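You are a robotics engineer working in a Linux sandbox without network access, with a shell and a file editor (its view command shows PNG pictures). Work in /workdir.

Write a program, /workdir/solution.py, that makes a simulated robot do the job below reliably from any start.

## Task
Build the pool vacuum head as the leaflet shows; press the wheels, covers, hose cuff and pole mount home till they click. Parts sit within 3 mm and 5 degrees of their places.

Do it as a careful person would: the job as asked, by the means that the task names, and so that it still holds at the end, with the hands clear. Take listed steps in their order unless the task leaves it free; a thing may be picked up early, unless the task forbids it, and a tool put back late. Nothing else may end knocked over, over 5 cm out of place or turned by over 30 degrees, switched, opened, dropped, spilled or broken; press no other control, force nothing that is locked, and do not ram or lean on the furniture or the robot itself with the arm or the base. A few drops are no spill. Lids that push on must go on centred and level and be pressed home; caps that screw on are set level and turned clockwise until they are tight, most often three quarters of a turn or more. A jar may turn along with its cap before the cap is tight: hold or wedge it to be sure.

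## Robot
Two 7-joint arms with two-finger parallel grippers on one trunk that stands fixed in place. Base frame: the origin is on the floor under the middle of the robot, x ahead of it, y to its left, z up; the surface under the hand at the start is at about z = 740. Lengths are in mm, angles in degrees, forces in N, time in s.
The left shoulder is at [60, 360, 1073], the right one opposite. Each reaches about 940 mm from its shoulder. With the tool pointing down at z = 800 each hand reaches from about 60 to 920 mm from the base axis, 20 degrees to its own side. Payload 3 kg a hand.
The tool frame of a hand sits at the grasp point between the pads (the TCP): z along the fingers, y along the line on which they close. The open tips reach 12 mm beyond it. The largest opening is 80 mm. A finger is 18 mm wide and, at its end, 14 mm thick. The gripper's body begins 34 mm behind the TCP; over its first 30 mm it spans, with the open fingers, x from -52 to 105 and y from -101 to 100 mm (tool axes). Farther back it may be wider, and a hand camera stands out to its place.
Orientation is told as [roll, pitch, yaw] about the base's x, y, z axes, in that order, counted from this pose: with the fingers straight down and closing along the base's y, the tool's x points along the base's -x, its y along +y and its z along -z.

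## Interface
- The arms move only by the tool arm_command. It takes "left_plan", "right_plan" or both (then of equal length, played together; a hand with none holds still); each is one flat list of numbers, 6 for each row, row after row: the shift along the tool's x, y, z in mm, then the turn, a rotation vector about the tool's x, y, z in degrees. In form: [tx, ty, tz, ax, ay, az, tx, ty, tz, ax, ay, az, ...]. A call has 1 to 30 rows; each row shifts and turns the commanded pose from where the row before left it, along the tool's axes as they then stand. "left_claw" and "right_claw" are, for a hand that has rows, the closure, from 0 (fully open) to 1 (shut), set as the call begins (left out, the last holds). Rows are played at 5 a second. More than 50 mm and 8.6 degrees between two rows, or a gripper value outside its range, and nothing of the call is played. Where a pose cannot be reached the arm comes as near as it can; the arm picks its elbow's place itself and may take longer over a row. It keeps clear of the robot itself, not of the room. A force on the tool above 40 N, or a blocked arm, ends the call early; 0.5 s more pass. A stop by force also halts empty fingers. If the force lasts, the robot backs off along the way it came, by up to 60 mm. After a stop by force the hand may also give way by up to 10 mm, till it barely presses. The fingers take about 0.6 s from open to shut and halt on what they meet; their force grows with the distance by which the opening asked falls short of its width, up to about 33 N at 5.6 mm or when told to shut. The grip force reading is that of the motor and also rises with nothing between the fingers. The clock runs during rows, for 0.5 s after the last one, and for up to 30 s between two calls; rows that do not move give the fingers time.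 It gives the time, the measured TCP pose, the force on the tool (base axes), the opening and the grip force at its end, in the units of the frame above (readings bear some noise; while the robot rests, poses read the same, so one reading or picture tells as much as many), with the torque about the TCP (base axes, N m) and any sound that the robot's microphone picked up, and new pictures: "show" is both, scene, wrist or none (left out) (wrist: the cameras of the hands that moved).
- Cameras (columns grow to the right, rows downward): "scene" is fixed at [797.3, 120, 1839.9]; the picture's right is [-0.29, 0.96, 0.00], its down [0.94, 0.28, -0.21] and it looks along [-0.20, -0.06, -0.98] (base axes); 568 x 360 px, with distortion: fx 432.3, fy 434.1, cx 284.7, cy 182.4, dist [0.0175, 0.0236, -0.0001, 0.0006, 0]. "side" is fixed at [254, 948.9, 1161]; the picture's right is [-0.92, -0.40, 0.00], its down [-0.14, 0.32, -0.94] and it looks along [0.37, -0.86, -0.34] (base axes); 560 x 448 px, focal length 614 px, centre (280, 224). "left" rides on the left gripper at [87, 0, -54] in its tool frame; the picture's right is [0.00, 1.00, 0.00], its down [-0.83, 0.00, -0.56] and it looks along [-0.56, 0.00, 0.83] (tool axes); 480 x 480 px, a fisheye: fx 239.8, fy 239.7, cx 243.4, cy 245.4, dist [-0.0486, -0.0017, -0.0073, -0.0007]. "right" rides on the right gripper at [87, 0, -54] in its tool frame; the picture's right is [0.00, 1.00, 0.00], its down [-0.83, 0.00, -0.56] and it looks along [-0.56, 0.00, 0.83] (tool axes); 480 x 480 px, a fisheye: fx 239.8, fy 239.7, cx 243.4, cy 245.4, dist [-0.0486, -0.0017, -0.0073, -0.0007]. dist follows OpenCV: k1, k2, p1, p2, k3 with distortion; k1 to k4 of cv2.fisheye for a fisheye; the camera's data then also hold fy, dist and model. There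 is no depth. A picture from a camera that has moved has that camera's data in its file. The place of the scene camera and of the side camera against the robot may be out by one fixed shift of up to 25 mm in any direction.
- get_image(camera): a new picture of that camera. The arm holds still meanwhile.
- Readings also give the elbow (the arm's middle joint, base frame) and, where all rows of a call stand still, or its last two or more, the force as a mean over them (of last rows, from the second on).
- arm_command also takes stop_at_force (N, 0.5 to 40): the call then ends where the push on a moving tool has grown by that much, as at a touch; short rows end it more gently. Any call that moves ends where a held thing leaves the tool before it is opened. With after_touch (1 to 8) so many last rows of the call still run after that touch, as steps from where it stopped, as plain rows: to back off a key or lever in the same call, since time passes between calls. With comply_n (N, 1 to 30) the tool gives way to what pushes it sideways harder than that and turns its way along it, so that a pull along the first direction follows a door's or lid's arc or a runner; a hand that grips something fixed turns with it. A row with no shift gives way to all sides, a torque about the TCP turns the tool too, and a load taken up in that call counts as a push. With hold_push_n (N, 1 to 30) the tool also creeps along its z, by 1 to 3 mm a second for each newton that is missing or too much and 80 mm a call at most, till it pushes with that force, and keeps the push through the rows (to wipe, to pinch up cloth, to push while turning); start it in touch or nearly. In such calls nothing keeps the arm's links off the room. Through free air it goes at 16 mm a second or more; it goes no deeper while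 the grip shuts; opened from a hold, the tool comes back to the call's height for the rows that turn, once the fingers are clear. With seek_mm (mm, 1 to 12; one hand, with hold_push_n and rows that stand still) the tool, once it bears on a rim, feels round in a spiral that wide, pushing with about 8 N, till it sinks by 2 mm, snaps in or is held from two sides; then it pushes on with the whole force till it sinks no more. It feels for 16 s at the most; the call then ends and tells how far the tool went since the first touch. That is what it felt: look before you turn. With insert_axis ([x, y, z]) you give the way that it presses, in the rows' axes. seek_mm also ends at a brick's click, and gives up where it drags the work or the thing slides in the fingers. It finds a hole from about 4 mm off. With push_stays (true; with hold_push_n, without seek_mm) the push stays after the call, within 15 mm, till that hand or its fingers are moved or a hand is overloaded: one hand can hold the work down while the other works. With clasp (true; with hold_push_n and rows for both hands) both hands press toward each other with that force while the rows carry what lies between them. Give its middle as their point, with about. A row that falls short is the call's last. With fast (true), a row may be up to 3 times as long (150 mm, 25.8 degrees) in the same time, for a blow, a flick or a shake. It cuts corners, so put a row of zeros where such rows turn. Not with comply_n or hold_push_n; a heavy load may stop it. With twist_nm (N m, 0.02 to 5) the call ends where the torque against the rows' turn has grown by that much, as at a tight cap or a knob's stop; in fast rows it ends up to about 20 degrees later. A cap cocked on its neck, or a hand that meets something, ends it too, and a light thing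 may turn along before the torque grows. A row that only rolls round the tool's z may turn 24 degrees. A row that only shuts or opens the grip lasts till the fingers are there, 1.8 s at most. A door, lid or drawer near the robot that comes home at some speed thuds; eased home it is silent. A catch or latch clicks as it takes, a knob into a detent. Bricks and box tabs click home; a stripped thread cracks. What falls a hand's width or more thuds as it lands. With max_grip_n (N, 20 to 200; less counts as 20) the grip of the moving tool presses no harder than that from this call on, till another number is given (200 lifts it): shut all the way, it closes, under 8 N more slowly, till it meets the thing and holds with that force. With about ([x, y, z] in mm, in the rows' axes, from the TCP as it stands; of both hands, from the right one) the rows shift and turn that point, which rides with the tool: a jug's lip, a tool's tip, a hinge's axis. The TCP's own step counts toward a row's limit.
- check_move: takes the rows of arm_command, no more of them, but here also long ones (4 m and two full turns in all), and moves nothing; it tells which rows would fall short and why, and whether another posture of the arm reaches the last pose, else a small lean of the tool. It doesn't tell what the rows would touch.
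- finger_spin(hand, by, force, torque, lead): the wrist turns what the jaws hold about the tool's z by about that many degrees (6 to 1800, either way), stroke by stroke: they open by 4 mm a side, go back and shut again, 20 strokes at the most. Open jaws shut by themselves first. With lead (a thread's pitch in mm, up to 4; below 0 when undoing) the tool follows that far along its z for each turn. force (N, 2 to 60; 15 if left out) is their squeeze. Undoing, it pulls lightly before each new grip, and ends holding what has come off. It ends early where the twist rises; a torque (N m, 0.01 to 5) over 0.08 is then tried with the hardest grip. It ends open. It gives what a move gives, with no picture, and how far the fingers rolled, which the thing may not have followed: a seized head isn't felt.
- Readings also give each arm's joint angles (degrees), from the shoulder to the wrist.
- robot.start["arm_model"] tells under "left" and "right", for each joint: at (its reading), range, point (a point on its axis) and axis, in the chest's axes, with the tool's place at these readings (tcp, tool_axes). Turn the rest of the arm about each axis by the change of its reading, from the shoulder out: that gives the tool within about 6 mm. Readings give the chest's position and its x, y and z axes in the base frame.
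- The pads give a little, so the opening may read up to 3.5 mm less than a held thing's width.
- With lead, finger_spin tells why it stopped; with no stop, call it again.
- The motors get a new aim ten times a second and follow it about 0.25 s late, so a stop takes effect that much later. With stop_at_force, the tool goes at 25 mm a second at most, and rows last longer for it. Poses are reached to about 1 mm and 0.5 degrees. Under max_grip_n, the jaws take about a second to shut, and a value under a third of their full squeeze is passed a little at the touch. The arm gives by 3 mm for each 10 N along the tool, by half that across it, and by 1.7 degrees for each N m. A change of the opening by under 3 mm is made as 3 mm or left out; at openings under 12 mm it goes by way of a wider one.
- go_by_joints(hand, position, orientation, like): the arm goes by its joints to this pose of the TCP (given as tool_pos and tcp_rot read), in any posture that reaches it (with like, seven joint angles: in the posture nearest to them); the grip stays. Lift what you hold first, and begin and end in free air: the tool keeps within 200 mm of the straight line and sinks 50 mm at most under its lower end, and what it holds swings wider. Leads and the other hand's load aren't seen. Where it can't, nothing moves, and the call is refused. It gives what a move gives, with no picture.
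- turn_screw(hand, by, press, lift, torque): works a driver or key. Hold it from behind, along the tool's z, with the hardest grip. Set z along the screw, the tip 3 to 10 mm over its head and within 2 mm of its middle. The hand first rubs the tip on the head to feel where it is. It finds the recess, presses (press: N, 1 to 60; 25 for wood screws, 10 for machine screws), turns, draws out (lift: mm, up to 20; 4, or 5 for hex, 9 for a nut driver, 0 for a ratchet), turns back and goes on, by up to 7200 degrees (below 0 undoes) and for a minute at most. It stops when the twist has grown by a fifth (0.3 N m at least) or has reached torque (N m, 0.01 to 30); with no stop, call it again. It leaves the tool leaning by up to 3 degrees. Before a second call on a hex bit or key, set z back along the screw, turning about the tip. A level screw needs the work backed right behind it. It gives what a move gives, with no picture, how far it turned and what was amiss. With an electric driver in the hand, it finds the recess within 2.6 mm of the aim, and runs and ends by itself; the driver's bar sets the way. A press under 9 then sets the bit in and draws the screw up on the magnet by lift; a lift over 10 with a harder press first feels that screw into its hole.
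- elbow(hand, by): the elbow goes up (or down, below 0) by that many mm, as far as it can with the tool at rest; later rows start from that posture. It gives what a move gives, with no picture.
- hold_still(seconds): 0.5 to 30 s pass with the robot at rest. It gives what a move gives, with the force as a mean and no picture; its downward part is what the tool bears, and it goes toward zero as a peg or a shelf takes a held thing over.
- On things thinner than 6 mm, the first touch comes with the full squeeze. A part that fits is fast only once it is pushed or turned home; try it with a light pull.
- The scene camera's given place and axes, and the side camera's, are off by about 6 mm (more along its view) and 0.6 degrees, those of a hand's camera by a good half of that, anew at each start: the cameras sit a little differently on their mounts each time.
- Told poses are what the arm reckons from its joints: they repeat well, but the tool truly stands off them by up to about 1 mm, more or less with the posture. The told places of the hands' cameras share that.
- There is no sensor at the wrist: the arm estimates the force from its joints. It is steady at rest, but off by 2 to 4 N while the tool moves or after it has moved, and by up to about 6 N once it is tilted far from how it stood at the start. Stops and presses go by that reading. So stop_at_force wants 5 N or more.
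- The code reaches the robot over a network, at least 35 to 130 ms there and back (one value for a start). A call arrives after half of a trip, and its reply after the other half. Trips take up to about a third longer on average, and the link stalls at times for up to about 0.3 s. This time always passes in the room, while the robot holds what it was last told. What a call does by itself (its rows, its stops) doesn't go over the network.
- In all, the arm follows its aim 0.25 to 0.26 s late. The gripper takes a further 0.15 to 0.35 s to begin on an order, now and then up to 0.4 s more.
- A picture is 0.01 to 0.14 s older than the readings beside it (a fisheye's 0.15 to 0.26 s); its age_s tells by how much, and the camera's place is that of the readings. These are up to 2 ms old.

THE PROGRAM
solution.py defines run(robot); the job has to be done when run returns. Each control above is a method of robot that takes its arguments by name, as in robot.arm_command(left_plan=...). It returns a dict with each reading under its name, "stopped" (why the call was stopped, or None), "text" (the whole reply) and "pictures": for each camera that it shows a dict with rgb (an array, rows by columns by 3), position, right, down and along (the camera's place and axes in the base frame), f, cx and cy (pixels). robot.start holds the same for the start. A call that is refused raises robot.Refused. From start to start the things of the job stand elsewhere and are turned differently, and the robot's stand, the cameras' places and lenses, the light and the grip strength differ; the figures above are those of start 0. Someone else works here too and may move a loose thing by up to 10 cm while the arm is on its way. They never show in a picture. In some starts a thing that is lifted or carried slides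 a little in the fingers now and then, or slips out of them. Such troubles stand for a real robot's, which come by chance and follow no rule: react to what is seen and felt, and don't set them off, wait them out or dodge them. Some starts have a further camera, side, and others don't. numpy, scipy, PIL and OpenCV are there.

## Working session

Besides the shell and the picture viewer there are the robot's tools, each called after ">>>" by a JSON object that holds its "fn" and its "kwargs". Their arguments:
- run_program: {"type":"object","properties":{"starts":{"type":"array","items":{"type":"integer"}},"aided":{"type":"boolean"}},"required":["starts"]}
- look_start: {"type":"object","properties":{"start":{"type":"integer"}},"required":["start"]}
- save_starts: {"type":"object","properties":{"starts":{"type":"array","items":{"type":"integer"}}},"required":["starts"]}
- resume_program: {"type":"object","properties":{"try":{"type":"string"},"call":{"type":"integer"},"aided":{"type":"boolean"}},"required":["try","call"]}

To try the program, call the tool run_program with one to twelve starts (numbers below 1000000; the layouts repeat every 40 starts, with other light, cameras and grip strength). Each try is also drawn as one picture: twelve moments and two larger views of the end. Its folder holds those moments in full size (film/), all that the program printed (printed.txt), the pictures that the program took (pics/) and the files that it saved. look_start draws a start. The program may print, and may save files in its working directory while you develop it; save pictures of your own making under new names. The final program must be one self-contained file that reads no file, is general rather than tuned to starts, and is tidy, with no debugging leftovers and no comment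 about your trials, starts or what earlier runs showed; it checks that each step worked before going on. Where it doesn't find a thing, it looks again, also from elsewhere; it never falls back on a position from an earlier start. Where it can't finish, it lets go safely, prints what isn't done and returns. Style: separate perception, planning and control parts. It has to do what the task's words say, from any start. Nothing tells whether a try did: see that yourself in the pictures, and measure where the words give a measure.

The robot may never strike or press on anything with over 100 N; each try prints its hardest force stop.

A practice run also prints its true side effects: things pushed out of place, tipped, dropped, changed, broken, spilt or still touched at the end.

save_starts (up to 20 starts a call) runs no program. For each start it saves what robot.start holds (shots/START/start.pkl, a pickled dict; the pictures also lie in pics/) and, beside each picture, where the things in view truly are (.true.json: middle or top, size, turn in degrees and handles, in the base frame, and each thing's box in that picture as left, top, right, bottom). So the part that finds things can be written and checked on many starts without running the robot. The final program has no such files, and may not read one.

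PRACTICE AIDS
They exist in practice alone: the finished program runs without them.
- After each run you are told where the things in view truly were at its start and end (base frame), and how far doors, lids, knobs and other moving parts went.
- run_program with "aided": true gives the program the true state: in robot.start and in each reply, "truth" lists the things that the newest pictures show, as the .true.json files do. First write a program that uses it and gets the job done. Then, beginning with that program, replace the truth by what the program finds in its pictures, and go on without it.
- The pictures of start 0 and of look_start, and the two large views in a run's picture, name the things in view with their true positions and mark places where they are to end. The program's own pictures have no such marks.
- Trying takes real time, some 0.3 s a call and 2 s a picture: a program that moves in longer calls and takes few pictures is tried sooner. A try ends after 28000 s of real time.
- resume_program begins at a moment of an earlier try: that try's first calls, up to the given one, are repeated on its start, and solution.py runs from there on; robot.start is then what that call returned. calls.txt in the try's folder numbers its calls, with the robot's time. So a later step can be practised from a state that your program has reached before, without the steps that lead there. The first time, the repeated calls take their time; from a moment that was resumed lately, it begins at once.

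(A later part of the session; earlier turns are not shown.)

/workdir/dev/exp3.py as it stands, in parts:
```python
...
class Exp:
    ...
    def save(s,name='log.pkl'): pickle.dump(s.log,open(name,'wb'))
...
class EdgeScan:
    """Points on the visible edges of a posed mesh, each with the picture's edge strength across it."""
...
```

```bash
cd /workdir; cat dev/src/40_planning.py; cat dev/dev_survey.py
```

```text
# ======================================================================================
# Planning
# ======================================================================================

PLAY = 12.0        # the jaws open this much wider than what they take
GATE = 75.0        # straight approaches begin this far out
BERTH = 14.0       # free moves keep this far from everything
MOST_LEAN = 42.0   # of the tool from the vertical, near the table


def about(axis, angles):
    return Rotation.from_rotvec(np.multiply.outer(np.nan_to_num(angles), axis)).as_matrix()


class Arm:
    """Kinematics of one arm. A posture is its seven joint angles."""

    UPPER, FORE, HAND = np.array([[82.5, 0, 316], [-82.5, 0, 384], [-88, 0, 207]])
    RADII = np.array([85, 80, 80, 80, 75, 75, 80, 85, 62.0])

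    def __init__(self, model, chest):
        self.shoulder = np.add(chest, model["point"][0])
        self.limits = np.array(model["range"], float)
        self.signs = np.where(np.arange(7) % 2, 1.0, np.sign(model["axis"][0][2]))
        side = np.sign(self.shoulder[1])
        self.parked = self.posture(shift(330, 520 * side, TABLE + 290) @ turn(Z, 30 * side) @ TOOL_DOWN)[0]

    def forward(self, postures):
        """The tool's poses, and the middles of balls (RADII) that fill the links."""
        q = np.radians(np.atleast_2d(postures) * self.signs).T
        upper = about(Z, q[0]) @ about(Y, q[1]) @ about(Z, q[2])
        fore = upper @ about(Y, q[3])
        hand = fore @ about(Z, q[4]) @ about(Y, q[5])
        elbow = self.shoulder + upper @ self.UPPER
        wrist = elbow + fore @ self.FORE
        tools = np.tile(np.eye(4), (len(wrist), 1, 1))
        tools[:, :3, :3], tools[:, :3, 3] = hand @ about(Z, q[6]), wrist + hand @ self.HAND
        balls = [self.shoulder + share * (elbow - self.shoulder) for share in (0, 0.35, 0.7, 1)]
        balls += [wrist - share * fore[..., 2] for share in (290, 190, 95, 0)]
        return tools, np.stack(balls + [wrist + hand @ (self.HAND * X)], 1)

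    def postures(self, tool):
        """All postures with the tool at this pose, in closed form for each angle of the last joint."""
        q7 = np.radians(np.arange(*self.limits[6], 1.5)) * self.signs[6]
        hand = tool[:3, :3] @ about(Z, -q7)
        back = np.einsum("nji,nj->ni", hand, self.shoulder - tool[:3, 3] + hand @ self.HAND)
        upper, fore = np.linalg.norm(self.UPPER), np.linalg.norm(self.FORE)
        bend = ((back ** 2).sum(1) - upper ** 2 - fore ** 2) / (2 * upper * fore)
        q4 = (np.arccos(np.clip(bend, -1, 1)) + np.arctan2(*self.UPPER[::2]) - np.arctan2(*self.FORE[::2]))
        seen = -self.FORE - about(Y, -q4) @ self.UPPER
        slant = seen[:, 2] / np.hypot(back[:, 0], back[:, 2])
        real = (np.abs(bend) < 1) & (np.abs(slant) < 1)
        if not real.any():
            return np.zeros((0, 7))
        q4, q7, hand, back, seen, slant = (v[real] for v in (q4, q7, hand, back, seen, slant))
        found = []
        for wrist in (1, -1):
            q6 = wrist * np.arccos(slant) - np.arctan2(back[:, 0], back[:, 2])
            bent = np.einsum("nij,nj->ni", about(Y, q6), back)
            q5 = np.arctan2(0, seen[:, 0]) - np.arctan2(bent[:, 1], bent[:, 0])
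            m = hand @ about(Y, -q6) @ about(Z, -q5) @ about(Y, -q4)
            found += [np.column_stack([np.arctan2(s * m[:, 1, 2], s * m[:, 0, 2]),
                                       s * np.arccos(np.clip(m[:, 2, 2], -1, 1)),
                                       np.arctan2(s * m[:, 2, 1], -s * m[:, 2, 0]), q4, q5, q6, q7])
                      for s in (1, -1)]
        low, high = self.limits.T
        found = (np.degrees(np.vstack(found)) * self.signs - low) % 360 + low
        return found[((found > low + 4) & (found < high - 4)).all(1)]

    def strain(self, postures):
        """Grows near the joints' limits, near full stretch and away from elbow up."""
        room = np.minimum(postures - self.limits[:, 0], self.limits[:, 1] - postures)
        return ((np.maximum(0, 28 - room) ** 2).sum(-1) / 120
                + (np.maximum(0, 62 - postures[..., 3]) / 14) ** 2
                + ((postures[..., [0, 2, 4]] / [70, 55, 90]) ** 2).sum(-1))

    def posture(self, tool, like=None):
        """The easiest posture for a tool pose and its strain; (None, inf) if out of reach."""
        found = self.postures(tool)
        if not len(found):
            return None, np.inf
        strain = self.strain(found)
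        best = (strain if like is None else strain + (((found - like) / 12) ** 2).sum(1)).argmin()
        return found[best], strain[best]


def box_distance(boxes, points):
    """The least distance from any of the points to any of the boxes; below zero inside."""
    if not len(points):
        return np.inf
    out = np.maximum(boxes[:, None, 0] - points, points - boxes[:, None, 1])
    return (np.sqrt((np.maximum(out, 0) ** 2).sum(2)) + np.minimum(out.max(2), 0)).min()


class Obstacles:
    """The table and the surfaces of some things, to measure a hand's distance from."""

    def __init__(self, things):
        self.points = np.concatenate([np.zeros((0, 3))] + [
            apply(thing.pose, thing.kind.mesh.surface[0]) for thing in things])
        self.tree = cKDTree(self.points)

    def distance(self, tool, boxes, limit):
        """From boxes that ride with the tool to the nearest thing or the table, up to the limit."""
        middles, halves = boxes.mean(1), (boxes[:, 1] - boxes[:, 0]) / 2
        least = min(limit, (apply(tool, middles)[:, 2] - halves @ np.abs(tool[2, :3])).min() - TABLE)
        back, radii = inv(tool), np.linalg.norm(halves, axis=1) + limit
        for box, near in zip(boxes, self.tree.query_ball_point(apply(tool, middles), radii)):
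            least = min(least, box_distance(box[None], apply(back, self.points[near])))
        return least

    def ball_distance(self, balls):
        """From the balls of an arm's links to the nearest thing or the table."""
        nearest = self.tree.query(balls, distance_upper_bound=150)[0]
        return (np.minimum(nearest, balls[..., 2] - TABLE) - Arm.RADII).min()


def load_boxes(kind, grip, gap):
    """The boxes of a hand, with one more round the part that it holds."""
    corners = apply(inv(grip), kind.mesh.corners)
    return np.concatenate([hand_boxes(gap), [[corners.min(0), corners.max(0)]]])


def jaw_gap(grasp):
    return min(80.0, grasp.width + PLAY)


def lean_of(tool):
    return angle_between(tool[:3, 2], -Z)


@dataclass
class Choice:
    """One way to do a step: the hand, the tool's pose, the grasp, and what all the rest costs."""
    cost: float = np.inf
    hand: str = None
    tool: np.ndarray = None
    grasp: Grasp = None
    seat: int = None


def cheapest(choices):
    return min(choices, key=lambda choice: choice.cost, default=Choice())


class PartPlanner:
    """Finds the way of one part to a free seat: pick, hand over or set down, and insert."""

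    HANDOVER, DETOUR = 6.0, 25.0

    def __init__(self, arms, scene, thing):
        self.arms, self.scene, self.thing, self.kind = arms, scene, thing, thing.kind
        self.obstacles = Obstacles(scene.besides(thing))
        self.insertion = lru_cache(maxsize=None)(self.insertion)
        self.exchange = lru_cache(maxsize=None)(self.exchange)
        self.handover = lru_cache(maxsize=None)(self.handover)

    def reach_cost(self, hand, tool, gate, gap, least):
        """The cost of coming straight from the gate to a tool pose; inf if it is blocked."""
        if lean_of(tool) > MOST_LEAN:
            return np.inf
        arm, boxes = self.arms[hand], hand_boxes(gap)
        posture, strain = arm.posture(tool)
        if posture is None:
            return np.inf
        room = 6.0
        for share in (0, 0.2, 0.45, 0.7, 1):
            room = min(room, self.obstacles.distance(shift(*share * (gate - tool)[:3, 3]) @ tool, boxes, 6))
            if room < least:
                return np.inf
        outer = arm.posture(gate, posture)[0]
        if outer is None or np.abs(outer - posture).max() > 45:
            return np.inf
        if self.obstacles.ball_distance(arm.forward([posture, outer])[1]) < BERTH:
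            return np.inf
        return strain + (lean_of(tool) / 20) ** 2 + 2 / max(room, 0.5)

    def insertion(self, hand, grasp, seats=None):
        """The best free seat for the part as this hand holds it."""
        choices = []
        for seat in seats or self.scene.free_seats(self.kind):
            for twin in self.kind.turns:
                tool = self.scene.body.pose @ self.kind.seats[seat] @ twin @ grasp.pose
                if lean_of(tool) < 20 and grasp.width < 40:
                    cost = self.reach_cost(hand, tool, raised(tool, GATE), grasp.width + 8, 0.3)
                    choices.append(Choice(cost, hand, tool, grasp, seat))
        return cheapest(choices)

    def exchange(self, given, taken):
        """The best pose, in the part's frame, for a second hand to take it in this grasp."""
        boxes, outline = hand_boxes(jaw_gap(given)), hand_outline(jaw_gap(taken))
        choices = []
        for twin in self.kind.turns:
            tool = twin @ taken.pose
            between = angle_between(given.pose[:3, 2], tool[:3, 2])
            room = 7.0 if between > 75 else 0.0
            for giver, taker in ((0, 0), (0, 15), (15, 0), (0, 35), (35, 0)):
                if room > 2:
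                    seen = inv(backed(given.pose, giver)) @ backed(tool, taker)
                    room = min(room, box_distance(boxes, apply(seen, outline)))
            if room > 2:
                choices.append(Choice(8 / room + ((between - 100) / 60) ** 2, tool=tool))
        return cheapest(choices)

    def handover(self, hand, grasp, depth=2):
        """The best grasp for the other hand to take the part in, on its way to a seat."""
        best, taker = Choice(), OTHER[hand]
        for taken in sorted(self.kind.grasps, key=lambda one: one.cost):
            rest = self.HANDOVER + taken.cost
            if rest >= best.cost:
                break
            onward = self.insertion(taker, taken).cost
            if depth > 1 and onward > self.HANDOVER and taken.cost < 1.6:
                onward = min(onward, self.handover(taker, taken, depth - 1).cost)
            if rest + onward < best.cost:
                meeting = self.exchange(grasp, taken)
                best = cheapest([best, Choice(rest + onward + meeting.cost, taker, meeting.tool, taken)])
        return best

    def onward_cost(self, hand, grasp):
        direct = self.insertion(hand, grasp).cost
        return direct if direct < self.HANDOVER else min(direct, self.handover(hand, grasp).cost)

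    def pick(self, pose, detour=DETOUR, banned=()):
        """The best pick of the part at this pose; detour is the cost of setting it down elsewhere."""
        best = Choice()
        for grasp, hand in itertools.product(sorted(self.kind.grasps, key=lambda one: one.cost), self.arms):
            tools = sorted((pose @ twin @ grasp.pose for twin in self.kind.turns), key=lean_of)
            if grasp.cost >= best.cost or lean_of(tools[0]) > MOST_LEAN:
                continue
            reach = cheapest(
                Choice(self.reach_cost(hand, tool, backed(tool, GATE), jaw_gap(grasp), 1.2)
                       + sum(5 for h, t in banned if h == hand and max(gap_between(t, tool)) < 12), tool=tool)
                for tool in tools if grasp.cost + (lean_of(tool) / 20) ** 2 < best.cost)
            if grasp.cost + reach.cost < best.cost:
                cost = grasp.cost + reach.cost + min(self.onward_cost(hand, grasp), detour)
                best = cheapest([best, Choice(cost, hand, reach.tool, grasp)])
        return best

    def set_down(self, hand, grasp):
        """Where to lay the held part on the table so that it can be taken well from there."""
        rests = [self.kind.resting(up) @ twin for up in self.kind.ups for twin in self.kind.turns]
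        rest = min(rests, key=lambda pose: lean_of(pose @ grasp.pose))
        spots = np.array([(x, y, TABLE + 12) for x in range(380, 761, 20) for y in range(-300, 361, 20)], float)
        room = np.minimum(self.obstacles.tree.query(spots)[0] - self.kind.mesh.radius, 60)
        order = np.argsort(np.linalg.norm(spots[:, :2] - (480, 0), axis=1) / 8 - room)
        fallback, tried = Choice(), []
        for spot in spots[order][room[order] > 15]:
            if len(tried) == 8 or any(np.linalg.norm(spot - other) < 70 for other in tried):
                continue
            tried.append(spot)
            tools = [shift(*spot[:2], TABLE) @ turn(Z, yaw) @ rest @ grasp.pose for yaw in range(0, 360, 30)]
            choices = [Choice(self.reach_cost(hand, tool, raised(tool, GATE), jaw_gap(grasp), 0.5),
                              hand, tool, grasp) for tool in tools]
            for choice in sorted(choices, key=lambda one: one.cost)[:2]:
                if choice.cost < np.inf and self.pick(choice.tool @ inv(grasp.pose), np.inf).cost < self.DETOUR:
                    return choice
            fallback = cheapest([fallback] + choices)
        return fallback

    def meeting_places(self, hand, given, taken):
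        """Poses of the part for a handover, the best first: low, easy for both arms, over bare table."""
        grasps = {hand: given, OTHER[hand]: taken}
        left, right = (grasps[side].pose[:3, 2] for side in ("left", "right"))
        middle = (given.pose[:3, 3] + taken.pose[:3, 3]) / 2
        down = left + right if np.linalg.norm(left + right) > 0.3 else -given.pose[:3, 0]
        pair, found = frame(middle, right - left, down), []
        for x, y, forward in itertools.product((380, 460, 540, 620), (-120, 0, 120), (0, 25)):
            below = self.obstacles.tree.query([x, y, TABLE + 15])[0]
            for height in (110, 140, 180, 240):
                pose = shift(x, y, TABLE + height) @ turn(Y, -forward) @ frame((0, 0, 0), Y, -Z) @ inv(pair)
                cost = height / 40 + 3 * (below < 45)
                for side, grasp in grasps.items():
                    cost += self.meeting_cost(side, pose @ grasp.pose, grasp) if cost < np.inf else 0
                if cost < np.inf:
                    found.append(Choice(cost, tool=pose))
                    break
        return [choice.tool for choice in sorted(found, key=lambda one: one.cost)]

    def meeting_cost(self, hand, tool, grasp):
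        arm = self.arms[hand]
        if self.obstacles.distance(tool, load_boxes(self.kind, grasp.pose, 80), 30) < BERTH + 8:
            return np.inf
        posture, strain = arm.posture(tool)
        if posture is None:
            return np.inf
        outer = arm.posture(backed(tool, GATE), posture)[0]
        if outer is None or np.abs(outer - posture).max() > 45:
            return np.inf
        clear = self.obstacles.ball_distance(arm.forward([posture, outer])[1]) > BERTH + 8
        return strain if clear else np.inf


class PathPlanner:
    """Finds moves by the joints that keep one arm and its load off the things and the other arm."""

    def __init__(self, arm, boxes, obstacles, other_arm, other_posture, other_boxes):
        self.arm, self.boxes, self.obstacles = arm, boxes, obstacles
        tools, balls = other_arm.forward(other_posture)
        self.other_tool, self.other_balls, self.other_boxes = tools[0], balls[0], other_boxes
        self.outline = boxes_mesh(boxes).surface[0][::6]

    def room(self, posture):
        """The least distance from the arm in this posture to anything, up to twice the berth."""
        (tool,), (balls,) = self.arm.forward(posture)
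        apart = np.linalg.norm(balls[:, None] - self.other_balls, axis=2) - Arm.RADII[:, None] - Arm.RADII
        outline = apply(tool, self.outline)
        to_links = np.linalg.norm(outline[:, None] - self.other_balls, axis=2) - Arm.RADII
        back = inv(self.other_tool)
        to_hand = [box_distance(self.other_boxes, apply(back, balls[i:i + 1])) - Arm.RADII[i] for i in (-3, -2, -1)]
        return min(self.obstacles.distance(tool, self.boxes, 2 * BERTH), self.obstacles.ball_distance(balls),
                   apart.min(), to_links.min(), *to_hand, box_distance(self.other_boxes, apply(back, outline)))

    def is_clear(self, start, goal, least):
        steps = np.linspace(start, goal, int(np.abs((goal - start) * [1, 1, 1, 1, 0.5, 0.5, 0.25]).max() / 1.5) + 3)
        places = self.arm.forward(steps)[0][:, :3, 3]
        if places[:, 2].min() < min(places[0, 2], places[-1, 2]) - 35:
            return False
        order = np.argsort(np.random.default_rng(0).random(len(steps)))
        return all(self.room(steps[i]) >= least for i in order)

    def paths(self, start, goal):
        """Yields clear lists of postures that end at the goal, the shortest first."""
        least = min(BERTH, self.room(start) - 1, self.room(goal) - 1)
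        if self.room(goal) < 4:
            return
        lift, random = -np.eye(7)[1], np.random.default_rng(0)
        routes = [[]] + [[start + share * (goal - start) + angle * lift for share in shares]
                         for angle in (5, 10, 18, 30) for shares in ((0.5,), (0.2, 0.8), (0, 0.5, 1))]
        routes += [[start + 12 * lift, self.arm.parked, goal + 12 * lift]]
        routes += [[start + 8 * lift, (start + goal) / 2 + 15 * lift + random.normal(0, 22, 7), goal + 8 * lift]
                   for _ in range(40)]
        for route in routes:
            stops = [start] + [np.clip(via, self.arm.limits[:, 0] + 6, self.arm.limits[:, 1] - 6)
                               for via in route] + [goal]
            if all(self.is_clear(a, b, least) for a, b in zip(stops, stops[1:])):
                yield stops[1:]


def viewpoints(arm, obstacles, target, height, heading=0.0):
    """Tool poses that put the camera over a target, best first; heading counts from the arm's reach."""
    outward = np.degrees(np.arctan2(*(target - arm.shoulder)[1::-1]))
    found = []
    for yaw, lean, ahead in itertools.product(range(-180, 180, 30), (0, 18, 35), (50, 0)):
        tool = (shift(*target) @ turn(Z, outward) @ turn(Y, -lean) @ turn(Z, yaw) @ TOOL_DOWN
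                @ shift(-ahead, 0, -height))
        posture, strain = arm.posture(tool)
        cost = strain + (lean / 18) ** 2 + (ahead == 0) + (((yaw - heading + 180) % 360 - 180) / 25) ** 2
        found.append((cost, tool, posture))
    for cost, tool, posture in sorted(found, key=lambda one: one[0]):
        if (cost < np.inf and obstacles.distance(tool, hand_boxes(80), 30) > BERTH + 10
                and obstacles.ball_distance(arm.forward(posture)[1]) > BERTH + 10):
            yield tool
def run(robot):
    import pickle
    log=[]; st=robot.start
    arms={h:Arm(st['arm_model'][h],st['chest position']) for h in OTHER}
    def go(h,T,q=None):
        q=arms[h].posture(T)[0] if q is None else q
        r=robot.go_by_joints(hand=h,position=T[:3,3].tolist(),orientation=Rotation.from_matrix((T@TOOL_DOWN)[:3,:3]).as_euler('xyz',degrees=True).tolist(),like=q.tolist())
        return r
    def park(h): return go(h,arms[h].forward(arms[h].parked)[0][0],arms[h].parked)
    try:
        park('right')
        for h,s in(('left',1),('right',-1)):
            for x,y in((480,120),(730,120),(730,420),(480,420)):
                go(h,shift(x,s*y,1050)@TOOL_DOWN); r=robot.arm_command(**{h+'_plan':[0.]*6},show='wrist')
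                log.append((h,r))
            park(h)
    finally: pickle.dump((st,log),open('survey.pkl','wb'))
```

>>> {"fn": "run_program", "kwargs": {"starts": [3,4,6,20,22,29,36,37,39,0,17,11]}}

```text
start 3: the program ran to its end; ended at 28 s after 19 calls; force stops 0; side effects: none; picture: runs/008_start3/film.png
truly, at the start (base frame, mm): vacuum head body middle [610.0, 0.0, 755.0], turned -90.0 degrees; ballast weight middle [687.0, -362.0, 748.0], turned -59.0 degrees; ballast weight middle [674.0, -182.0, 748.0], turned -86.0 degrees; ballast weight middle [619.0, -247.0, 748.0], turned -42.0 degrees; ballast weight middle [482.0, -136.0, 748.0], turned -144.0 degrees; wheel middle [780.0, 217.0, 754.0], turned -17.0 degrees; wheel middle [771.0, 24.0, 754.0], turned -78.0 degrees; wheel middle [374.0, 237.0, 754.0], turned -26.0 degrees; wheel middle [710.0, 243.0, 754.0], turned 112.0 degrees; weight cover middle [769.0, -122.0, 750.0], turned 1.0 degrees; weight cover middle [568.0, -419.0, 750.0], turned 12.0 degrees; hose cuff middle [663.0, 370.0, 761.0], turned 3.0 degrees; pole mount middle [426.0, 105.0, 754.0], turned -5.0 degrees; wheel holder middle [590.0, 255.0, 758.0], turned -90.0 degrees; leaflet middle [936.0, -22.0, 873.0], turned -87.0 degrees
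truly, at the end (base frame, mm): vacuum head body middle [610.0, 0.0, 755.0], turned -90.0 degrees; ballast weight middle [687.0, -362.0, 748.0], turned -59.0 degrees; ballast weight middle [674.0, -182.0, 748.0], turned -86.0 degrees; ballast weight middle [619.0, -247.0, 748.0], turned -42.0 degrees; ballast weight middle [482.0, -136.0, 748.0], turned -144.0 degrees; wheel middle [780.0, 217.0, 754.0], turned -17.0 degrees; wheel middle [771.0, 24.0, 754.0], turned -78.0 degrees; wheel middle [374.0, 237.0, 754.0], turned -26.0 degrees; wheel middle [710.0, 243.0, 754.0], turned 112.0 degrees; weight cover middle [769.0, -122.0, 750.0], turned 1.0 degrees; weight cover middle [568.0, -419.0, 750.0], turned 12.0 degrees; hose cuff middle [663.0, 370.0, 761.0], turned 3.0 degrees; pole mount middle [426.0, 105.0, 754.0], turned -5.0 degrees

start 4: the program ran to its end; ended at 28 s after 19 calls; force stops 0; side effects: none; picture: runs/008_start4/film.png
truly, at the start (base frame, mm): vacuum head body middle [660.0, 100.0, 755.0], turned -90.0 degrees; ballast weight middle [792.0, -129.0, 748.0], turned 6.0 degrees; ballast weight middle [623.0, -141.0, 748.0], turned 60.0 degrees; ballast weight middle [746.0, -263.0, 748.0], turned 120.0 degrees; ballast weight middle [831.0, -227.0, 748.0], turned -93.0 degrees; wheel middle [530.0, 62.0, 754.0], turned 59.0 degrees; wheel middle [508.0, 348.0, 754.0], turned -124.0 degrees; wheel middle [521.0, 213.0, 754.0], turned 66.0 degrees; wheel middle [804.0, 128.0, 754.0], turned 66.0 degrees; weight cover middle [528.0, -376.0, 750.0], turned 38.0 degrees; weight cover middle [496.0, -97.0, 750.0], turned -144.0 degrees; hose cuff middle [916.0, 391.0, 761.0], turned -84.0 degrees; pole mount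 middle [823.0, 289.0, 754.0], turned 169.0 degrees; wheel holder middle [640.0, 355.0, 758.0], turned -90.0 degrees
truly, at the end (base frame, mm): vacuum head body middle [660.0, 100.0, 755.0], turned -90.0 degrees; ballast weight middle [792.0, -129.0, 748.0], turned 6.0 degrees; ballast weight middle [623.0, -141.0, 748.0], turned 60.0 degrees; ballast weight middle [746.0, -263.0, 748.0], turned 120.0 degrees; ballast weight middle [831.0, -227.0, 748.0], turned -93.0 degrees; wheel middle [530.0, 62.0, 754.0], turned 59.0 degrees; wheel middle [508.0, 348.0, 754.0], turned -124.0 degrees; wheel middle [521.0, 213.0, 754.0], turned 66.0 degrees; wheel middle [804.0, 128.0, 754.0], turned 66.0 degrees; weight cover middle [528.0, -376.0, 750.0], turned 38.0 degrees; weight cover middle [496.0, -97.0, 750.0], turned -144.0 degrees; hose cuff middle [916.0, 391.0, 761.0], turned -84.0 degrees; pole mount middle [823.0, 289.0, 754.0], turned 169.0 degrees

start 6: the program ran to its end; ended at 31 s after 19 calls; force stops 0; side effects: none; picture: runs/008_start6/film.png
truly, at the start (base frame, mm): vacuum head body middle [724.0, 101.0, 755.0], turned -99.0 degrees; ballast weight middle [564.0, -5.0, 748.0], turned -15.0 degrees; ballast weight middle [824.0, -137.0, 748.0], turned -104.0 degrees; ballast weight middle [482.0, 40.0, 748.0], turned 82.0 degrees; ballast weight middle [574.0, -83.0, 748.0], turned -102.0 degrees; wheel middle [525.0, 169.0, 754.0], turned 162.0 degrees; wheel middle [496.0, 441.0, 754.0], turned 149.0 degrees; wheel middle [440.0, 240.0, 754.0], turned 165.0 degrees; wheel middle [913.0, 339.0, 754.0], turned -128.0 degrees; weight cover middle [683.0, -223.0, 750.0], turned -66.0 degrees; weight cover middle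 [770.0, -393.0, 750.0], turned -143.0 degrees; hose cuff middle [922.0, 434.0, 761.0], turned -171.0 degrees; pole mount middle [739.0, 421.0, 754.0], turned -18.0 degrees; wheel holder middle [640.0, 355.0, 758.0], turned -90.0 degrees
truly, at the end (base frame, mm): vacuum head body middle [724.0, 101.0, 755.0], turned -99.0 degrees; ballast weight middle [564.0, -5.0, 748.0], turned -15.0 degrees; ballast weight middle [824.0, -137.0, 748.0], turned -104.0 degrees; ballast weight middle [482.0, 40.0, 748.0], turned 82.0 degrees; ballast weight middle [574.0, -83.0, 748.0], turned -102.0 degrees; wheel middle [525.0, 169.0, 754.0], turned 162.0 degrees; wheel middle [496.0, 441.0, 754.0], turned 149.0 degrees; wheel middle [440.0, 240.0, 754.0], turned 165.0 degrees; wheel middle [913.0, 339.0, 754.0], turned -128.0 degrees; weight cover middle [683.0, -223.0, 750.0], turned -66.0 degrees; weight cover middle [770.0, -393.0, 750.0], turned -143.0 degrees; hose cuff middle [922.0, 434.0, 761.0], turned -171.0 degrees; pole mount middle [739.0, 421.0, 754.0], turned -18.0 degrees

start 20: the program ran to its end; ended at 30 s after 19 calls; force stops 0; side effects: none; picture: runs/008_start20/film.png
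truly, at the start (base frame, mm): vacuum head body middle [642.0, 176.0, 755.0], turned -90.0 degrees; ballast weight middle [711.0, -151.0, 748.0], turned 39.0 degrees; ballast weight middle [505.0, 21.0, 748.0], turned -106.0 degrees; ballast weight middle [702.0, -44.0, 748.0], turned -102.0 degrees; ballast weight middle [530.0, 172.0, 748.0], turned -9.0 degrees; wheel middle [701.0, 547.0, 754.0], turned -34.0 degrees; wheel middle [638.0, 375.0, 768.0], turned -176.0 degrees; wheel middle [513.0, 524.0, 754.0], turned 163.0 degrees; wheel middle [428.0, 252.0, 754.0], turned 30.0 degrees; weight cover middle [737.0, -231.0, 750.0], turned -86.0 degrees; weight cover middle [771.0, -353.0, 750.0], turned -76.0 degrees; hose cuff middle [775.0, 217.0, 761.0], turned -179.0 degrees; pole mount middle [826.0, 435.0, 754.0], turned -47.0 degrees; wheel holder middle [637.0, 411.0, 758.0], turned -89.0 degrees
truly, at the end (base frame, mm): vacuum head body middle [642.0, 176.0, 755.0], turned -90.0 degrees; ballast weight middle [711.0, -151.0, 748.0], turned 39.0 degrees; ballast weight middle [505.0, 21.0, 748.0], turned -106.0 degrees; ballast weight middle [702.0, -44.0, 748.0], turned -102.0 degrees; ballast weight middle [530.0, 172.0, 748.0], turned -9.0 degrees; wheel middle [701.0, 547.0, 754.0], turned -34.0 degrees; wheel middle [638.0, 375.0, 768.0], turned -176.0 degrees; wheel middle [513.0, 524.0, 754.0], turned 163.0 degrees; wheel middle [428.0, 252.0, 754.0], turned 30.0 degrees; weight cover middle [737.0, -231.0, 750.0], turned -86.0 degrees; weight cover middle [771.0, -353.0, 750.0], turned -76.0 degrees; hose cuff middle [775.0, 217.0, 761.0], turned -179.0 degrees; pole mount middle [826.0, 435.0, 754.0], turned -47.0 degrees; wheel holder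 middle [637.0, 411.0, 758.0], turned -89.0 degrees

start 22: the program ran to its end; ended at 33 s after 19 calls; force stops 0; side effects: none; picture: runs/008_start22/film.png
truly, at the start (base frame, mm): vacuum head body middle [686.0, 15.0, 755.0], turned -97.0 degrees; ballast weight middle [642.0, -314.0, 748.0], turned 54.0 degrees; ballast weight middle [496.0, -137.0, 748.0], turned -96.0 degrees; ballast weight middle [543.0, -45.0, 748.0], turned 152.0 degrees; ballast weight middle [799.0, -224.0, 748.0], turned 166.0 degrees; wheel middle [665.0, 403.0, 754.0], turned 59.0 degrees; wheel middle [728.0, 282.0, 755.0], turned 4.0 degrees; wheel middle [500.0, 257.0, 754.0], turned -55.0 degrees; wheel middle [839.0, 397.0, 754.0], turned -21.0 degrees; weight cover middle [493.0, -278.0, 750.0], turned -49.0 degrees; weight cover middle [503.0, -440.0, 750.0], turned 151.0 degrees; hose cuff middle [467.0, 123.0, 761.0], turned 101.0 degrees; pole mount middle [757.0, 439.0, 754.0], turned 25.0 degrees; wheel holder middle [646.0, 262.0, 758.0], turned -95.0 degrees; leaflet middle [975.0, 87.0, 873.0], turned -76.0 degrees
truly, at the end (base frame, mm): vacuum head body middle [686.0, 15.0, 755.0], turned -97.0 degrees; ballast weight middle [642.0, -314.0, 748.0], turned 54.0 degrees; ballast weight middle [496.0, -137.0, 748.0], turned -96.0 degrees; ballast weight middle [543.0, -45.0, 748.0], turned 152.0 degrees; ballast weight middle [799.0, -224.0, 748.0], turned 166.0 degrees; wheel middle [665.0, 403.0, 754.0], turned 59.0 degrees; wheel middle [728.0, 282.0, 755.0], turned 4.0 degrees; wheel middle [500.0, 257.0, 754.0], turned -55.0 degrees; wheel middle [839.0, 397.0, 754.0], turned -21.0 degrees; weight cover middle [493.0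, -278.0, 750.0], turned -49.0 degrees; weight cover middle [503.0, -440.0, 750.0], turned 151.0 degrees; hose cuff middle [467.0, 123.0, 761.0], turned 101.0 degrees; pole mount middle [757.0, 439.0, 754.0], turned 25.0 degrees

start 29: the program ran to its end; ended at 29 s after 19 calls; force stops 0; side effects: none; picture: runs/008_start29/film.png
truly, at the start (base frame, mm): vacuum head body middle [499.0, 117.0, 755.0], turned -15.0 degrees; ballast weight middle [544.0, -76.0, 748.0], turned 54.0 degrees; ballast weight middle [726.0, -348.0, 748.0], turned -159.0 degrees; ballast weight middle [718.0, 14.0, 748.0], turned -165.0 degrees; ballast weight middle [831.0, -213.0, 748.0], turned 48.0 degrees; wheel middle [607.0, 508.0, 754.0], turned -134.0 degrees; wheel middle [717.0, 129.0, 754.0], turned 140.0 degrees; wheel middle [375.0, 299.0, 754.0], turned 177.0 degrees; wheel middle [736.0, 376.0, 754.0], turned 166.0 degrees; weight cover middle [460.0, -268.0, 750.0], turned -33.0 degrees; weight cover middle [574.0, -247.0, 750.0], turned 14.0 degrees; hose cuff middle [742.0, 244.0, 761.0], turned -1.0 degrees; pole mount middle [910.0, 425.0, 754.0], turned 73.0 degrees; wheel holder middle [590.0, 355.0, 758.0], turned -90.0 degrees
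truly, at the end (base frame, mm): vacuum head body middle [499.0, 117.0, 755.0], turned -15.0 degrees; ballast weight middle [544.0, -76.0, 748.0], turned 54.0 degrees; ballast weight middle [726.0, -348.0, 748.0], turned -159.0 degrees; ballast weight middle [718.0, 14.0, 748.0], turned -165.0 degrees; ballast weight middle [831.0, -213.0, 748.0], turned 48.0 degrees; wheel middle [607.0, 508.0, 754.0], turned -134.0 degrees; wheel middle [717.0, 129.0, 754.0], turned 140.0 degrees; wheel middle [375.0, 299.0, 754.0], turned 177.0 degrees; wheel middle [736.0, 376.0, 754.0], turned 166.0 degrees; weight cover middle [460.0, -268.0, 750.0], turned -33.0 degrees; weight cover middle [574.0, -247.0, 750.0], turned 14.0 degrees; hose cuff middle [742.0, 244.0, 761.0], turned -1.0 degrees; pole mount middle [910.0, 425.0, 754.0], turned 73.0 degrees; wheel holder middle [590.0, 355.0, 758.0], turned -90.0 degrees

start 36: the program ran to its end; ended at 30 s after 19 calls; force stops 0; side effects: none; picture: runs/008_start36/film.png
truly, at the start (base frame, mm): vacuum head body middle [567.0, -91.0, 755.0], turned 25.0 degrees; ballast weight middle [841.0, -77.0, 748.0], turned 142.0 degrees; ballast weight middle [830.0, -502.0, 748.0], turned -44.0 degrees; ballast weight middle [744.0, -366.0, 748.0], turned -53.0 degrees; ballast weight middle [780.0, -113.0, 748.0], turned -23.0 degrees; wheel middle [727.0, 415.0, 754.0], turned 53.0 degrees; wheel middle [799.0, 11.0, 754.0], turned 104.0 degrees; wheel middle [680.0, 105.0, 754.0], turned -41.0 degrees; wheel middle [602.0, 114.0, 754.0], turned 107.0 degrees; weight cover middle [678.0, -267.0, 750.0], turned 87.0 degrees; weight cover middle [519.0, -357.0, 750.0], turned 45.0 degrees;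 hose cuff middle [846.0, 283.0, 761.0], turned 153.0 degrees; pole mount middle [836.0, 142.0, 754.0], turned 19.0 degrees; wheel holder middle [690.0, 255.0, 758.0], turned -90.0 degrees
truly, at the end (base frame, mm): vacuum head body middle [567.0, -91.0, 755.0], turned 25.0 degrees; ballast weight middle [841.0, -77.0, 748.0], turned 142.0 degrees; ballast weight middle [830.0, -502.0, 748.0], turned -44.0 degrees; ballast weight middle [744.0, -366.0, 748.0], turned -53.0 degrees; ballast weight middle [780.0, -113.0, 748.0], turned -23.0 degrees; wheel middle [727.0, 415.0, 754.0], turned 53.0 degrees; wheel middle [799.0, 11.0, 754.0], turned 104.0 degrees; wheel middle [680.0, 105.0, 754.0], turned -41.0 degrees; wheel middle [602.0, 114.0, 754.0], turned 107.0 degrees; weight cover middle [678.0, -267.0, 750.0], turned 87.0 degrees; weight cover middle [519.0, -357.0, 750.0], turned 45.0 degrees; hose cuff middle [846.0, 283.0, 761.0], turned 153.0 degrees; pole mount middle [836.0, 142.0, 754.0], turned 19.0 degrees

start 37: the program ran to its end; ended at 33 s after 19 calls; force stops 0; side effects: none; picture: runs/008_start37/film.png
truly, at the start (base frame, mm): vacuum head body middle [610.0, 50.0, 755.0], turned -90.0 degrees; ballast weight middle [465.0, 85.0, 748.0], turned 102.0 degrees; ballast weight middle [337.0, -164.0, 748.0], turned -12.0 degrees; ballast weight middle [682.0, -222.0, 748.0], turned 175.0 degrees; ballast weight middle [666.0, -143.0, 748.0], turned -73.0 degrees; wheel middle [723.0, 456.0, 754.0], turned 15.0 degrees; wheel middle [652.0, 253.0, 754.0], turned -151.0 degrees; wheel middle [727.0, 244.0, 754.0], turned 90.0 degrees; wheel middle [745.0, -24.0, 754.0], turned -32.0 degrees; weight cover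 middle [437.0, -178.0, 750.0], turned 121.0 degrees; weight cover middle [571.0, -390.0, 750.0], turned -70.0 degrees; hose cuff middle [679.0, 382.0, 761.0], turned -18.0 degrees; pole mount middle [584.0, 411.0, 754.0], turned 12.0 degrees; wheel holder middle [498.0, 352.0, 758.0], turned -124.0 degrees
truly, at the end (base frame, mm): vacuum head body middle [610.0, 50.0, 755.0], turned -90.0 degrees; ballast weight middle [465.0, 85.0, 748.0], turned 102.0 degrees; ballast weight middle [337.0, -164.0, 748.0], turned -12.0 degrees; ballast weight middle [682.0, -222.0, 748.0], turned 175.0 degrees; ballast weight middle [666.0, -143.0, 748.0], turned -73.0 degrees; wheel middle [723.0, 456.0, 754.0], turned 15.0 degrees; wheel middle [652.0, 253.0, 754.0], turned -151.0 degrees; wheel middle [727.0, 244.0, 754.0], turned 90.0 degrees; wheel middle [745.0, -24.0, 754.0], turned -32.0 degrees; weight cover middle [437.0, -178.0, 750.0], turned 121.0 degrees; weight cover middle [571.0, -390.0, 750.0], turned -70.0 degrees; hose cuff middle [679.0, 382.0, 761.0], turned -18.0 degrees; pole mount middle [584.0, 411.0, 754.0], turned 12.0 degrees; wheel holder middle [498.0, 352.0, 758.0], turned -124.0 degrees

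start 39: the program ran to its end; ended at 33 s after 19 calls; force stops 0; side effects: none; picture: runs/008_start39/film.png
truly, at the start (base frame, mm): vacuum head body middle [614.0, 3.0, 755.0], turned -89.0 degrees; ballast weight middle [635.0, -273.0, 748.0], turned 65.0 degrees; ballast weight middle [743.0, -150.0, 748.0], turned -163.0 degrees; ballast weight middle [694.0, -216.0, 748.0], turned 174.0 degrees; ballast weight middle [738.0, -32.0, 748.0], turned 24.0 degrees; wheel middle [487.0, 206.0, 754.0], turned 121.0 degrees; wheel middle [628.0, 254.0, 768.0], turned -59.0 degrees; wheel middle [451.0, 43.0, 754.0], turned -169.0 degrees; wheel middle [365.0, 235.0, 754.0], turned 15.0 degrees; weight cover middle [429.0, -110.0, 750.0], turned -173.0 degrees; weight cover middle [557.0, -437.0, 750.0], turned 49.0 degrees; hose cuff middle [789.0, 282.0, 761.0], turned 117.0 degrees; pole mount middle [572.0, 426.0, 754.0], turned 80.0 degrees; wheel holder middle [632.0, 239.0, 758.0], turned -85.0 degrees; leaflet middle [907.0, -150.0, 873.0], turned -87.0 degrees
truly, at the end (base frame, mm): vacuum head body middle [614.0, 3.0, 755.0], turned -89.0 degrees; ballast weight middle [635.0, -273.0, 748.0], turned 65.0 degrees; ballast weight middle [743.0, -150.0, 748.0], turned -163.0 degrees; ballast weight middle [694.0, -216.0, 748.0], turned 174.0 degrees; ballast weight middle [738.0, -32.0, 748.0], turned 24.0 degrees; wheel middle [487.0, 206.0, 754.0], turned 121.0 degrees; wheel middle [628.0, 254.0, 768.0], turned -59.0 degrees; wheel middle [451.0, 43.0, 754.0], turned -169.0 degrees; wheel middle [365.0, 235.0, 754.0], turned 15.0 degrees; weight cover middle [429.0, -110.0, 750.0], turned -173.0 degrees; weight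 cover middle [557.0, -437.0, 750.0], turned 49.0 degrees; hose cuff middle [789.0, 282.0, 761.0], turned 117.0 degrees; pole mount middle [572.0, 426.0, 754.0], turned 80.0 degrees

start 0: the program ran to its end; ended at 32 s after 19 calls; force stops 0; side effects: none; picture: runs/008_start0/film.png
truly, at the start (base frame, mm): vacuum head body middle [721.0, 123.0, 755.0], turned 83.0 degrees; ballast weight middle [470.0, 209.0, 748.0], turned -133.0 degrees; ballast weight middle [791.0, -93.0, 748.0], turned -148.0 degrees; ballast weight middle [540.0, 107.0, 748.0], turned -157.0 degrees; ballast weight middle [566.0, -139.0, 748.0], turned -87.0 degrees; wheel middle [527.0, 448.0, 754.0], turned -145.0 degrees; wheel middle [550.0, 307.0, 754.0], turned -8.0 degrees; wheel middle [547.0, 182.0, 754.0], turned 8.0 degrees; wheel middle [626.0, 506.0, 754.0], turned -163.0 degrees; weight cover middle [692.0, -310.0, 750.0], turned -175.0 degrees; weight cover middle [605.0, -246.0, 750.0], turned 162.0 degrees; hose cuff middle [703.0, 533.0, 761.0], turned 48.0 degrees; pole mount middle [778.0, 365.0, 754.0], turned -121.0 degrees; wheel holder middle [665.0, 365.0, 758.0], turned -92.0 degrees
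truly, at the end (base frame, mm): vacuum head body middle [721.0, 123.0, 755.0], turned 83.0 degrees; ballast weight middle [470.0, 209.0, 748.0], turned -133.0 degrees; ballast weight middle [791.0, -93.0, 748.0], turned -148.0 degrees; ballast weight middle [540.0, 107.0, 748.0], turned -157.0 degrees; ballast weight middle [566.0, -139.0, 748.0], turned -87.0 degrees; wheel middle [527.0, 448.0, 754.0], turned -145.0 degrees; wheel middle [550.0, 307.0, 754.0], turned -8.0 degrees; wheel middle [547.0, 182.0, 754.0], turned 8.0 degrees; wheel middle [626.0, 506.0, 754.0], turned -163.0 degrees; weight cover middle [692.0, -310.0, 750.0], turned -175.0 degrees; weight cover middle [605.0, -246.0, 750.0], turned 162.0 degrees; hose cuff middle [703.0, 533.0, 761.0], turned 48.0 degrees; pole mount middle [778.0, 365.0, 754.0], turned -121.0 degrees

start 17: the program ran to its end; ended at 33 s after 19 calls; force stops 0; side effects: none; picture: runs/008_start17/film.png
truly, at the start (base frame, mm): vacuum head body middle [651.0, 120.0, 755.0], turned -89.0 degrees; ballast weight middle [577.0, -295.0, 748.0], turned 137.0 degrees; ballast weight middle [632.0, -173.0, 748.0], turned 148.0 degrees; ballast weight middle [724.0, -81.0, 748.0], turned 150.0 degrees; ballast weight middle [537.0, -226.0, 748.0], turned 94.0 degrees; wheel middle [784.0, 329.0, 754.0], turned -180.0 degrees; wheel middle [482.0, 162.0, 754.0], turned 174.0 degrees; wheel middle [519.0, 304.0, 754.0], turned -124.0 degrees; wheel middle [781.0, 195.0, 754.0], turned -94.0 degrees; weight cover middle [490.0, 5.0, 750.0], turned 170.0 degrees; weight cover middle [744.0, -244.0, 750.0], turned 137.0 degrees; hose cuff middle [918.0, 364.0, 761.0], turned 100.0 degrees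; pole mount middle [693.0, 499.0, 754.0], turned 34.0 degrees; wheel holder middle [640.0, 355.0, 758.0], turned -90.0 degrees; leaflet middle [957.0, -10.0, 873.0], turned -94.0 degrees
truly, at the end (base frame, mm): vacuum head body middle [651.0, 120.0, 755.0], turned -89.0 degrees; ballast weight middle [577.0, -295.0, 748.0], turned 137.0 degrees; ballast weight middle [632.0, -173.0, 748.0], turned 148.0 degrees; ballast weight middle [724.0, -81.0, 748.0], turned 150.0 degrees; ballast weight middle [537.0, -226.0, 748.0], turned 94.0 degrees; wheel middle [784.0, 329.0, 754.0], turned -180.0 degrees; wheel middle [482.0, 162.0, 754.0], turned 174.0 degrees; wheel middle [519.0, 304.0, 754.0], turned -124.0 degrees; wheel middle [781.0, 195.0, 754.0], turned -94.0 degrees; weight cover middle [490.0, 5.0, 750.0], turned 170.0 degrees; weight cover middle [744.0, -244.0, 750.0], turned 137.0 degrees; hose cuff middle [918.0, 364.0, 761.0], turned 100.0 degrees; pole mount middle [693.0, 499.0, 754.0], turned 34.0 degrees

start 11: the program ran to its end; ended at 33 s after 19 calls; force stops 0; side effects: none; picture: runs/008_start11/film.png
truly, at the start (base frame, mm): vacuum head body middle [601.0, 10.0, 755.0], turned -92.0 degrees; ballast weight middle [623.0, -246.0, 748.0], turned -18.0 degrees; ballast weight middle [477.0, -198.0, 748.0], turned -106.0 degrees; ballast weight middle [816.0, -254.0, 748.0], turned 179.0 degrees; ballast weight middle [731.0, -129.0, 748.0], turned -49.0 degrees; wheel middle [383.0, 204.0, 754.0], turned 62.0 degrees; wheel middle [756.0, 109.0, 754.0], turned 146.0 degrees; wheel middle [759.0, 217.0, 754.0], turned 31.0 degrees; wheel middle [438.0, 300.0, 754.0], turned -32.0 degrees; weight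 cover middle [728.0, -422.0, 750.0], turned -80.0 degrees; weight cover middle [482.0, -320.0, 750.0], turned 2.0 degrees; hose cuff middle [731.0, -40.0, 761.0], turned -87.0 degrees; pole mount middle [713.0, 430.0, 754.0], turned -152.0 degrees; wheel holder middle [590.0, 305.0, 758.0], turned -90.0 degrees
truly, at the end (base frame, mm): vacuum head body middle [601.0, 10.0, 755.0], turned -92.0 degrees; ballast weight middle [623.0, -246.0, 748.0], turned -18.0 degrees; ballast weight middle [477.0, -198.0, 748.0], turned -106.0 degrees; ballast weight middle [816.0, -254.0, 748.0], turned 179.0 degrees; ballast weight middle [731.0, -129.0, 748.0], turned -49.0 degrees; wheel middle [383.0, 204.0, 754.0], turned 62.0 degrees; wheel middle [756.0, 109.0, 754.0], turned 146.0 degrees; wheel middle [759.0, 217.0, 754.0], turned 31.0 degrees; wheel middle [438.0, 300.0, 754.0], turned -32.0 degrees; weight cover middle [728.0, -422.0, 750.0], turned -80.0 degrees; weight cover middle [482.0, -320.0, 750.0], turned 2.0 degrees; hose cuff middle [731.0, -40.0, 761.0], turned -87.0 degrees; pole mount middle [713.0, 430.0, 754.0], turned -152.0 degrees; wheel holder middle [590.0, 305.0, 758.0], turned -90.0 degrees
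```

```bash
cd /workdir; cat > dev/lib.py <<'E'
import glob,pickle,json,time,sys,os
src=''.join(open(f).read() for f in sorted(glob.glob('/workdir/dev/src/*.py')))
open('/tmp/_sol.py','w').write(src)
exec(compile(src,'/tmp/_sol.py','exec'))
from PIL import Image
def survey_of(n): return pickle.load(open(f'/workdir/runs/008_start{n}/survey.pkl','rb'))
def truth_of(n):
    out={}
    for f in glob.glob(f'/workdir/shots/{n%40}/pics/*.true.json'):
        d=json.load(open(f)); d=d['things'] if isinstance(d,dict) and 'things' in d else d
        for t in d: out[(t['name'],tuple(t['middle']))]=t
    return list(out.values())
def sheet(ims,cols,path='/workdir/out/m.png'):
    h=max(i.shape[0] for i in ims); w=max(i.shape[1] for i in ims)
    rows=(len(ims)+cols-1)//cols; S=np.zeros((rows*h,cols*w,3),np.uint8)
    for k,i in enumerate(ims):
        if i.ndim==2: i=np.dstack([i]*3)
        S[k//cols*h:k//cols*h+i.shape[0],k%cols*w:k%cols*w+i.shape[1]]=i
    Image.fromarray(S).save(path)
def draw(im,view,mesh,pose,col=(255,0,0),k=1):
    s=EdgeScan(view,mesh,pose,1,spacing=2.0/k)
    for p in s.pixels:
        cv2.circle(im,(int(round(((p[0]+.5)*k-.5)*8)),int(round(((p[1]+.5)*k-.5)*8))),2,col,-1,cv2.LINE_AA,3)
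E
head -c 900 shots/3/pics/000_scene.true.json; echo; cd dev; python -c "
from lib import *
st,log=survey_of(3)
sheet([r['pictures'][h]['rgb'] for h,r in log],4)
print(log[0][1]['text'])
"
```

```text
{"time_s": 0.0, "things": [{"name": "vacuum head body", "centre": [610.0, 0.0, 755.0], "size": [300.0, 160.0, 30.0], "yaw": -90.0, "tilt": 0, "foot_top_z": [740.0, 770.0], "box": [235, 174, 375, 255]}, {"name": "ballast weight", "centre": [687.0, -362.0, 748.0], "size": [18.0, 60.0, 16.0], "yaw": -59.0, "tilt": 0, "foot_top_z": [740.0, 756.0], "box": [129, 221, 148, 249]}, {"name": "ballast weight", "centre": [674.0, -182.0, 748.0], "size": [18.0, 60.0, 16.0], "yaw": -86.0, "tilt": 0, "foot_top_z": [740.0, 756.0], "box": [216, 221, 227, 250]}, {"name": "ballast weight", "centre": [619.0, -247.0, 748.0], "size": [18.0, 60.0, 16.0], "yaw": -42.0, "tilt": 0, "foot_top_z": [740.0, 756.0], "box": [184, 196, 207, 222]}, {"name": "ballast weight", "centre": [482.0, -136.0, 748.0], "size": [18.0, 60.0, 16.0], "yaw": -144.0, "tilt": 0, "foot_top_z": [740.0, 756.0], "box": [239, 145, 265, 165]}, {
clock: 4.2
left_tool_pos: [480.3, 120.5, 1050.3]
left_tcp_rot: [0.0, 0.0, 0.2]
left_wrist_force: [0.3, 0.7, 0.1]
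left_mean force: [0.39, 0.73, 0.01]
left_ft_torque: [-0.03, 0.02, -0.09]
left_finger_gap: 80.2
left_grasp_force: 0.2
left_joint angles: [17.2, -9.8, 12.1, 132.7, 2.5, 56.9, 28.0]
left_elbow: [79.9, 336.2, 1398.0]
right_tool_pos: [330.0, -520.0, 1030.1]
right_tcp_rot: [-0.1, 0.2, -30.2]
right_wrist_force: [-0.9, 0.3, -0.5]
right_mean force: [-0.88, 0.37, -0.5]
right_ft_torque: [0.02, -0.09, -0.08]
right_finger_gap: 80.2
right_grasp_force: 0.1
right_joint angles: [-10.5, -43.2, -20.1, 161.7, -15.8, 60.8, 12.6]
right_elbow: [-102.0, -359.1, 1355.9]
left joints allow a turn about the tool's z of: [240.0, -90.0]
chest position: [-0.1, -0.0, 1072.9]
chest axes: [[1.0, 0.0, 0.0], [0.0, 1.0, 0.0], [0.0, 0.0, 1.0]]
```

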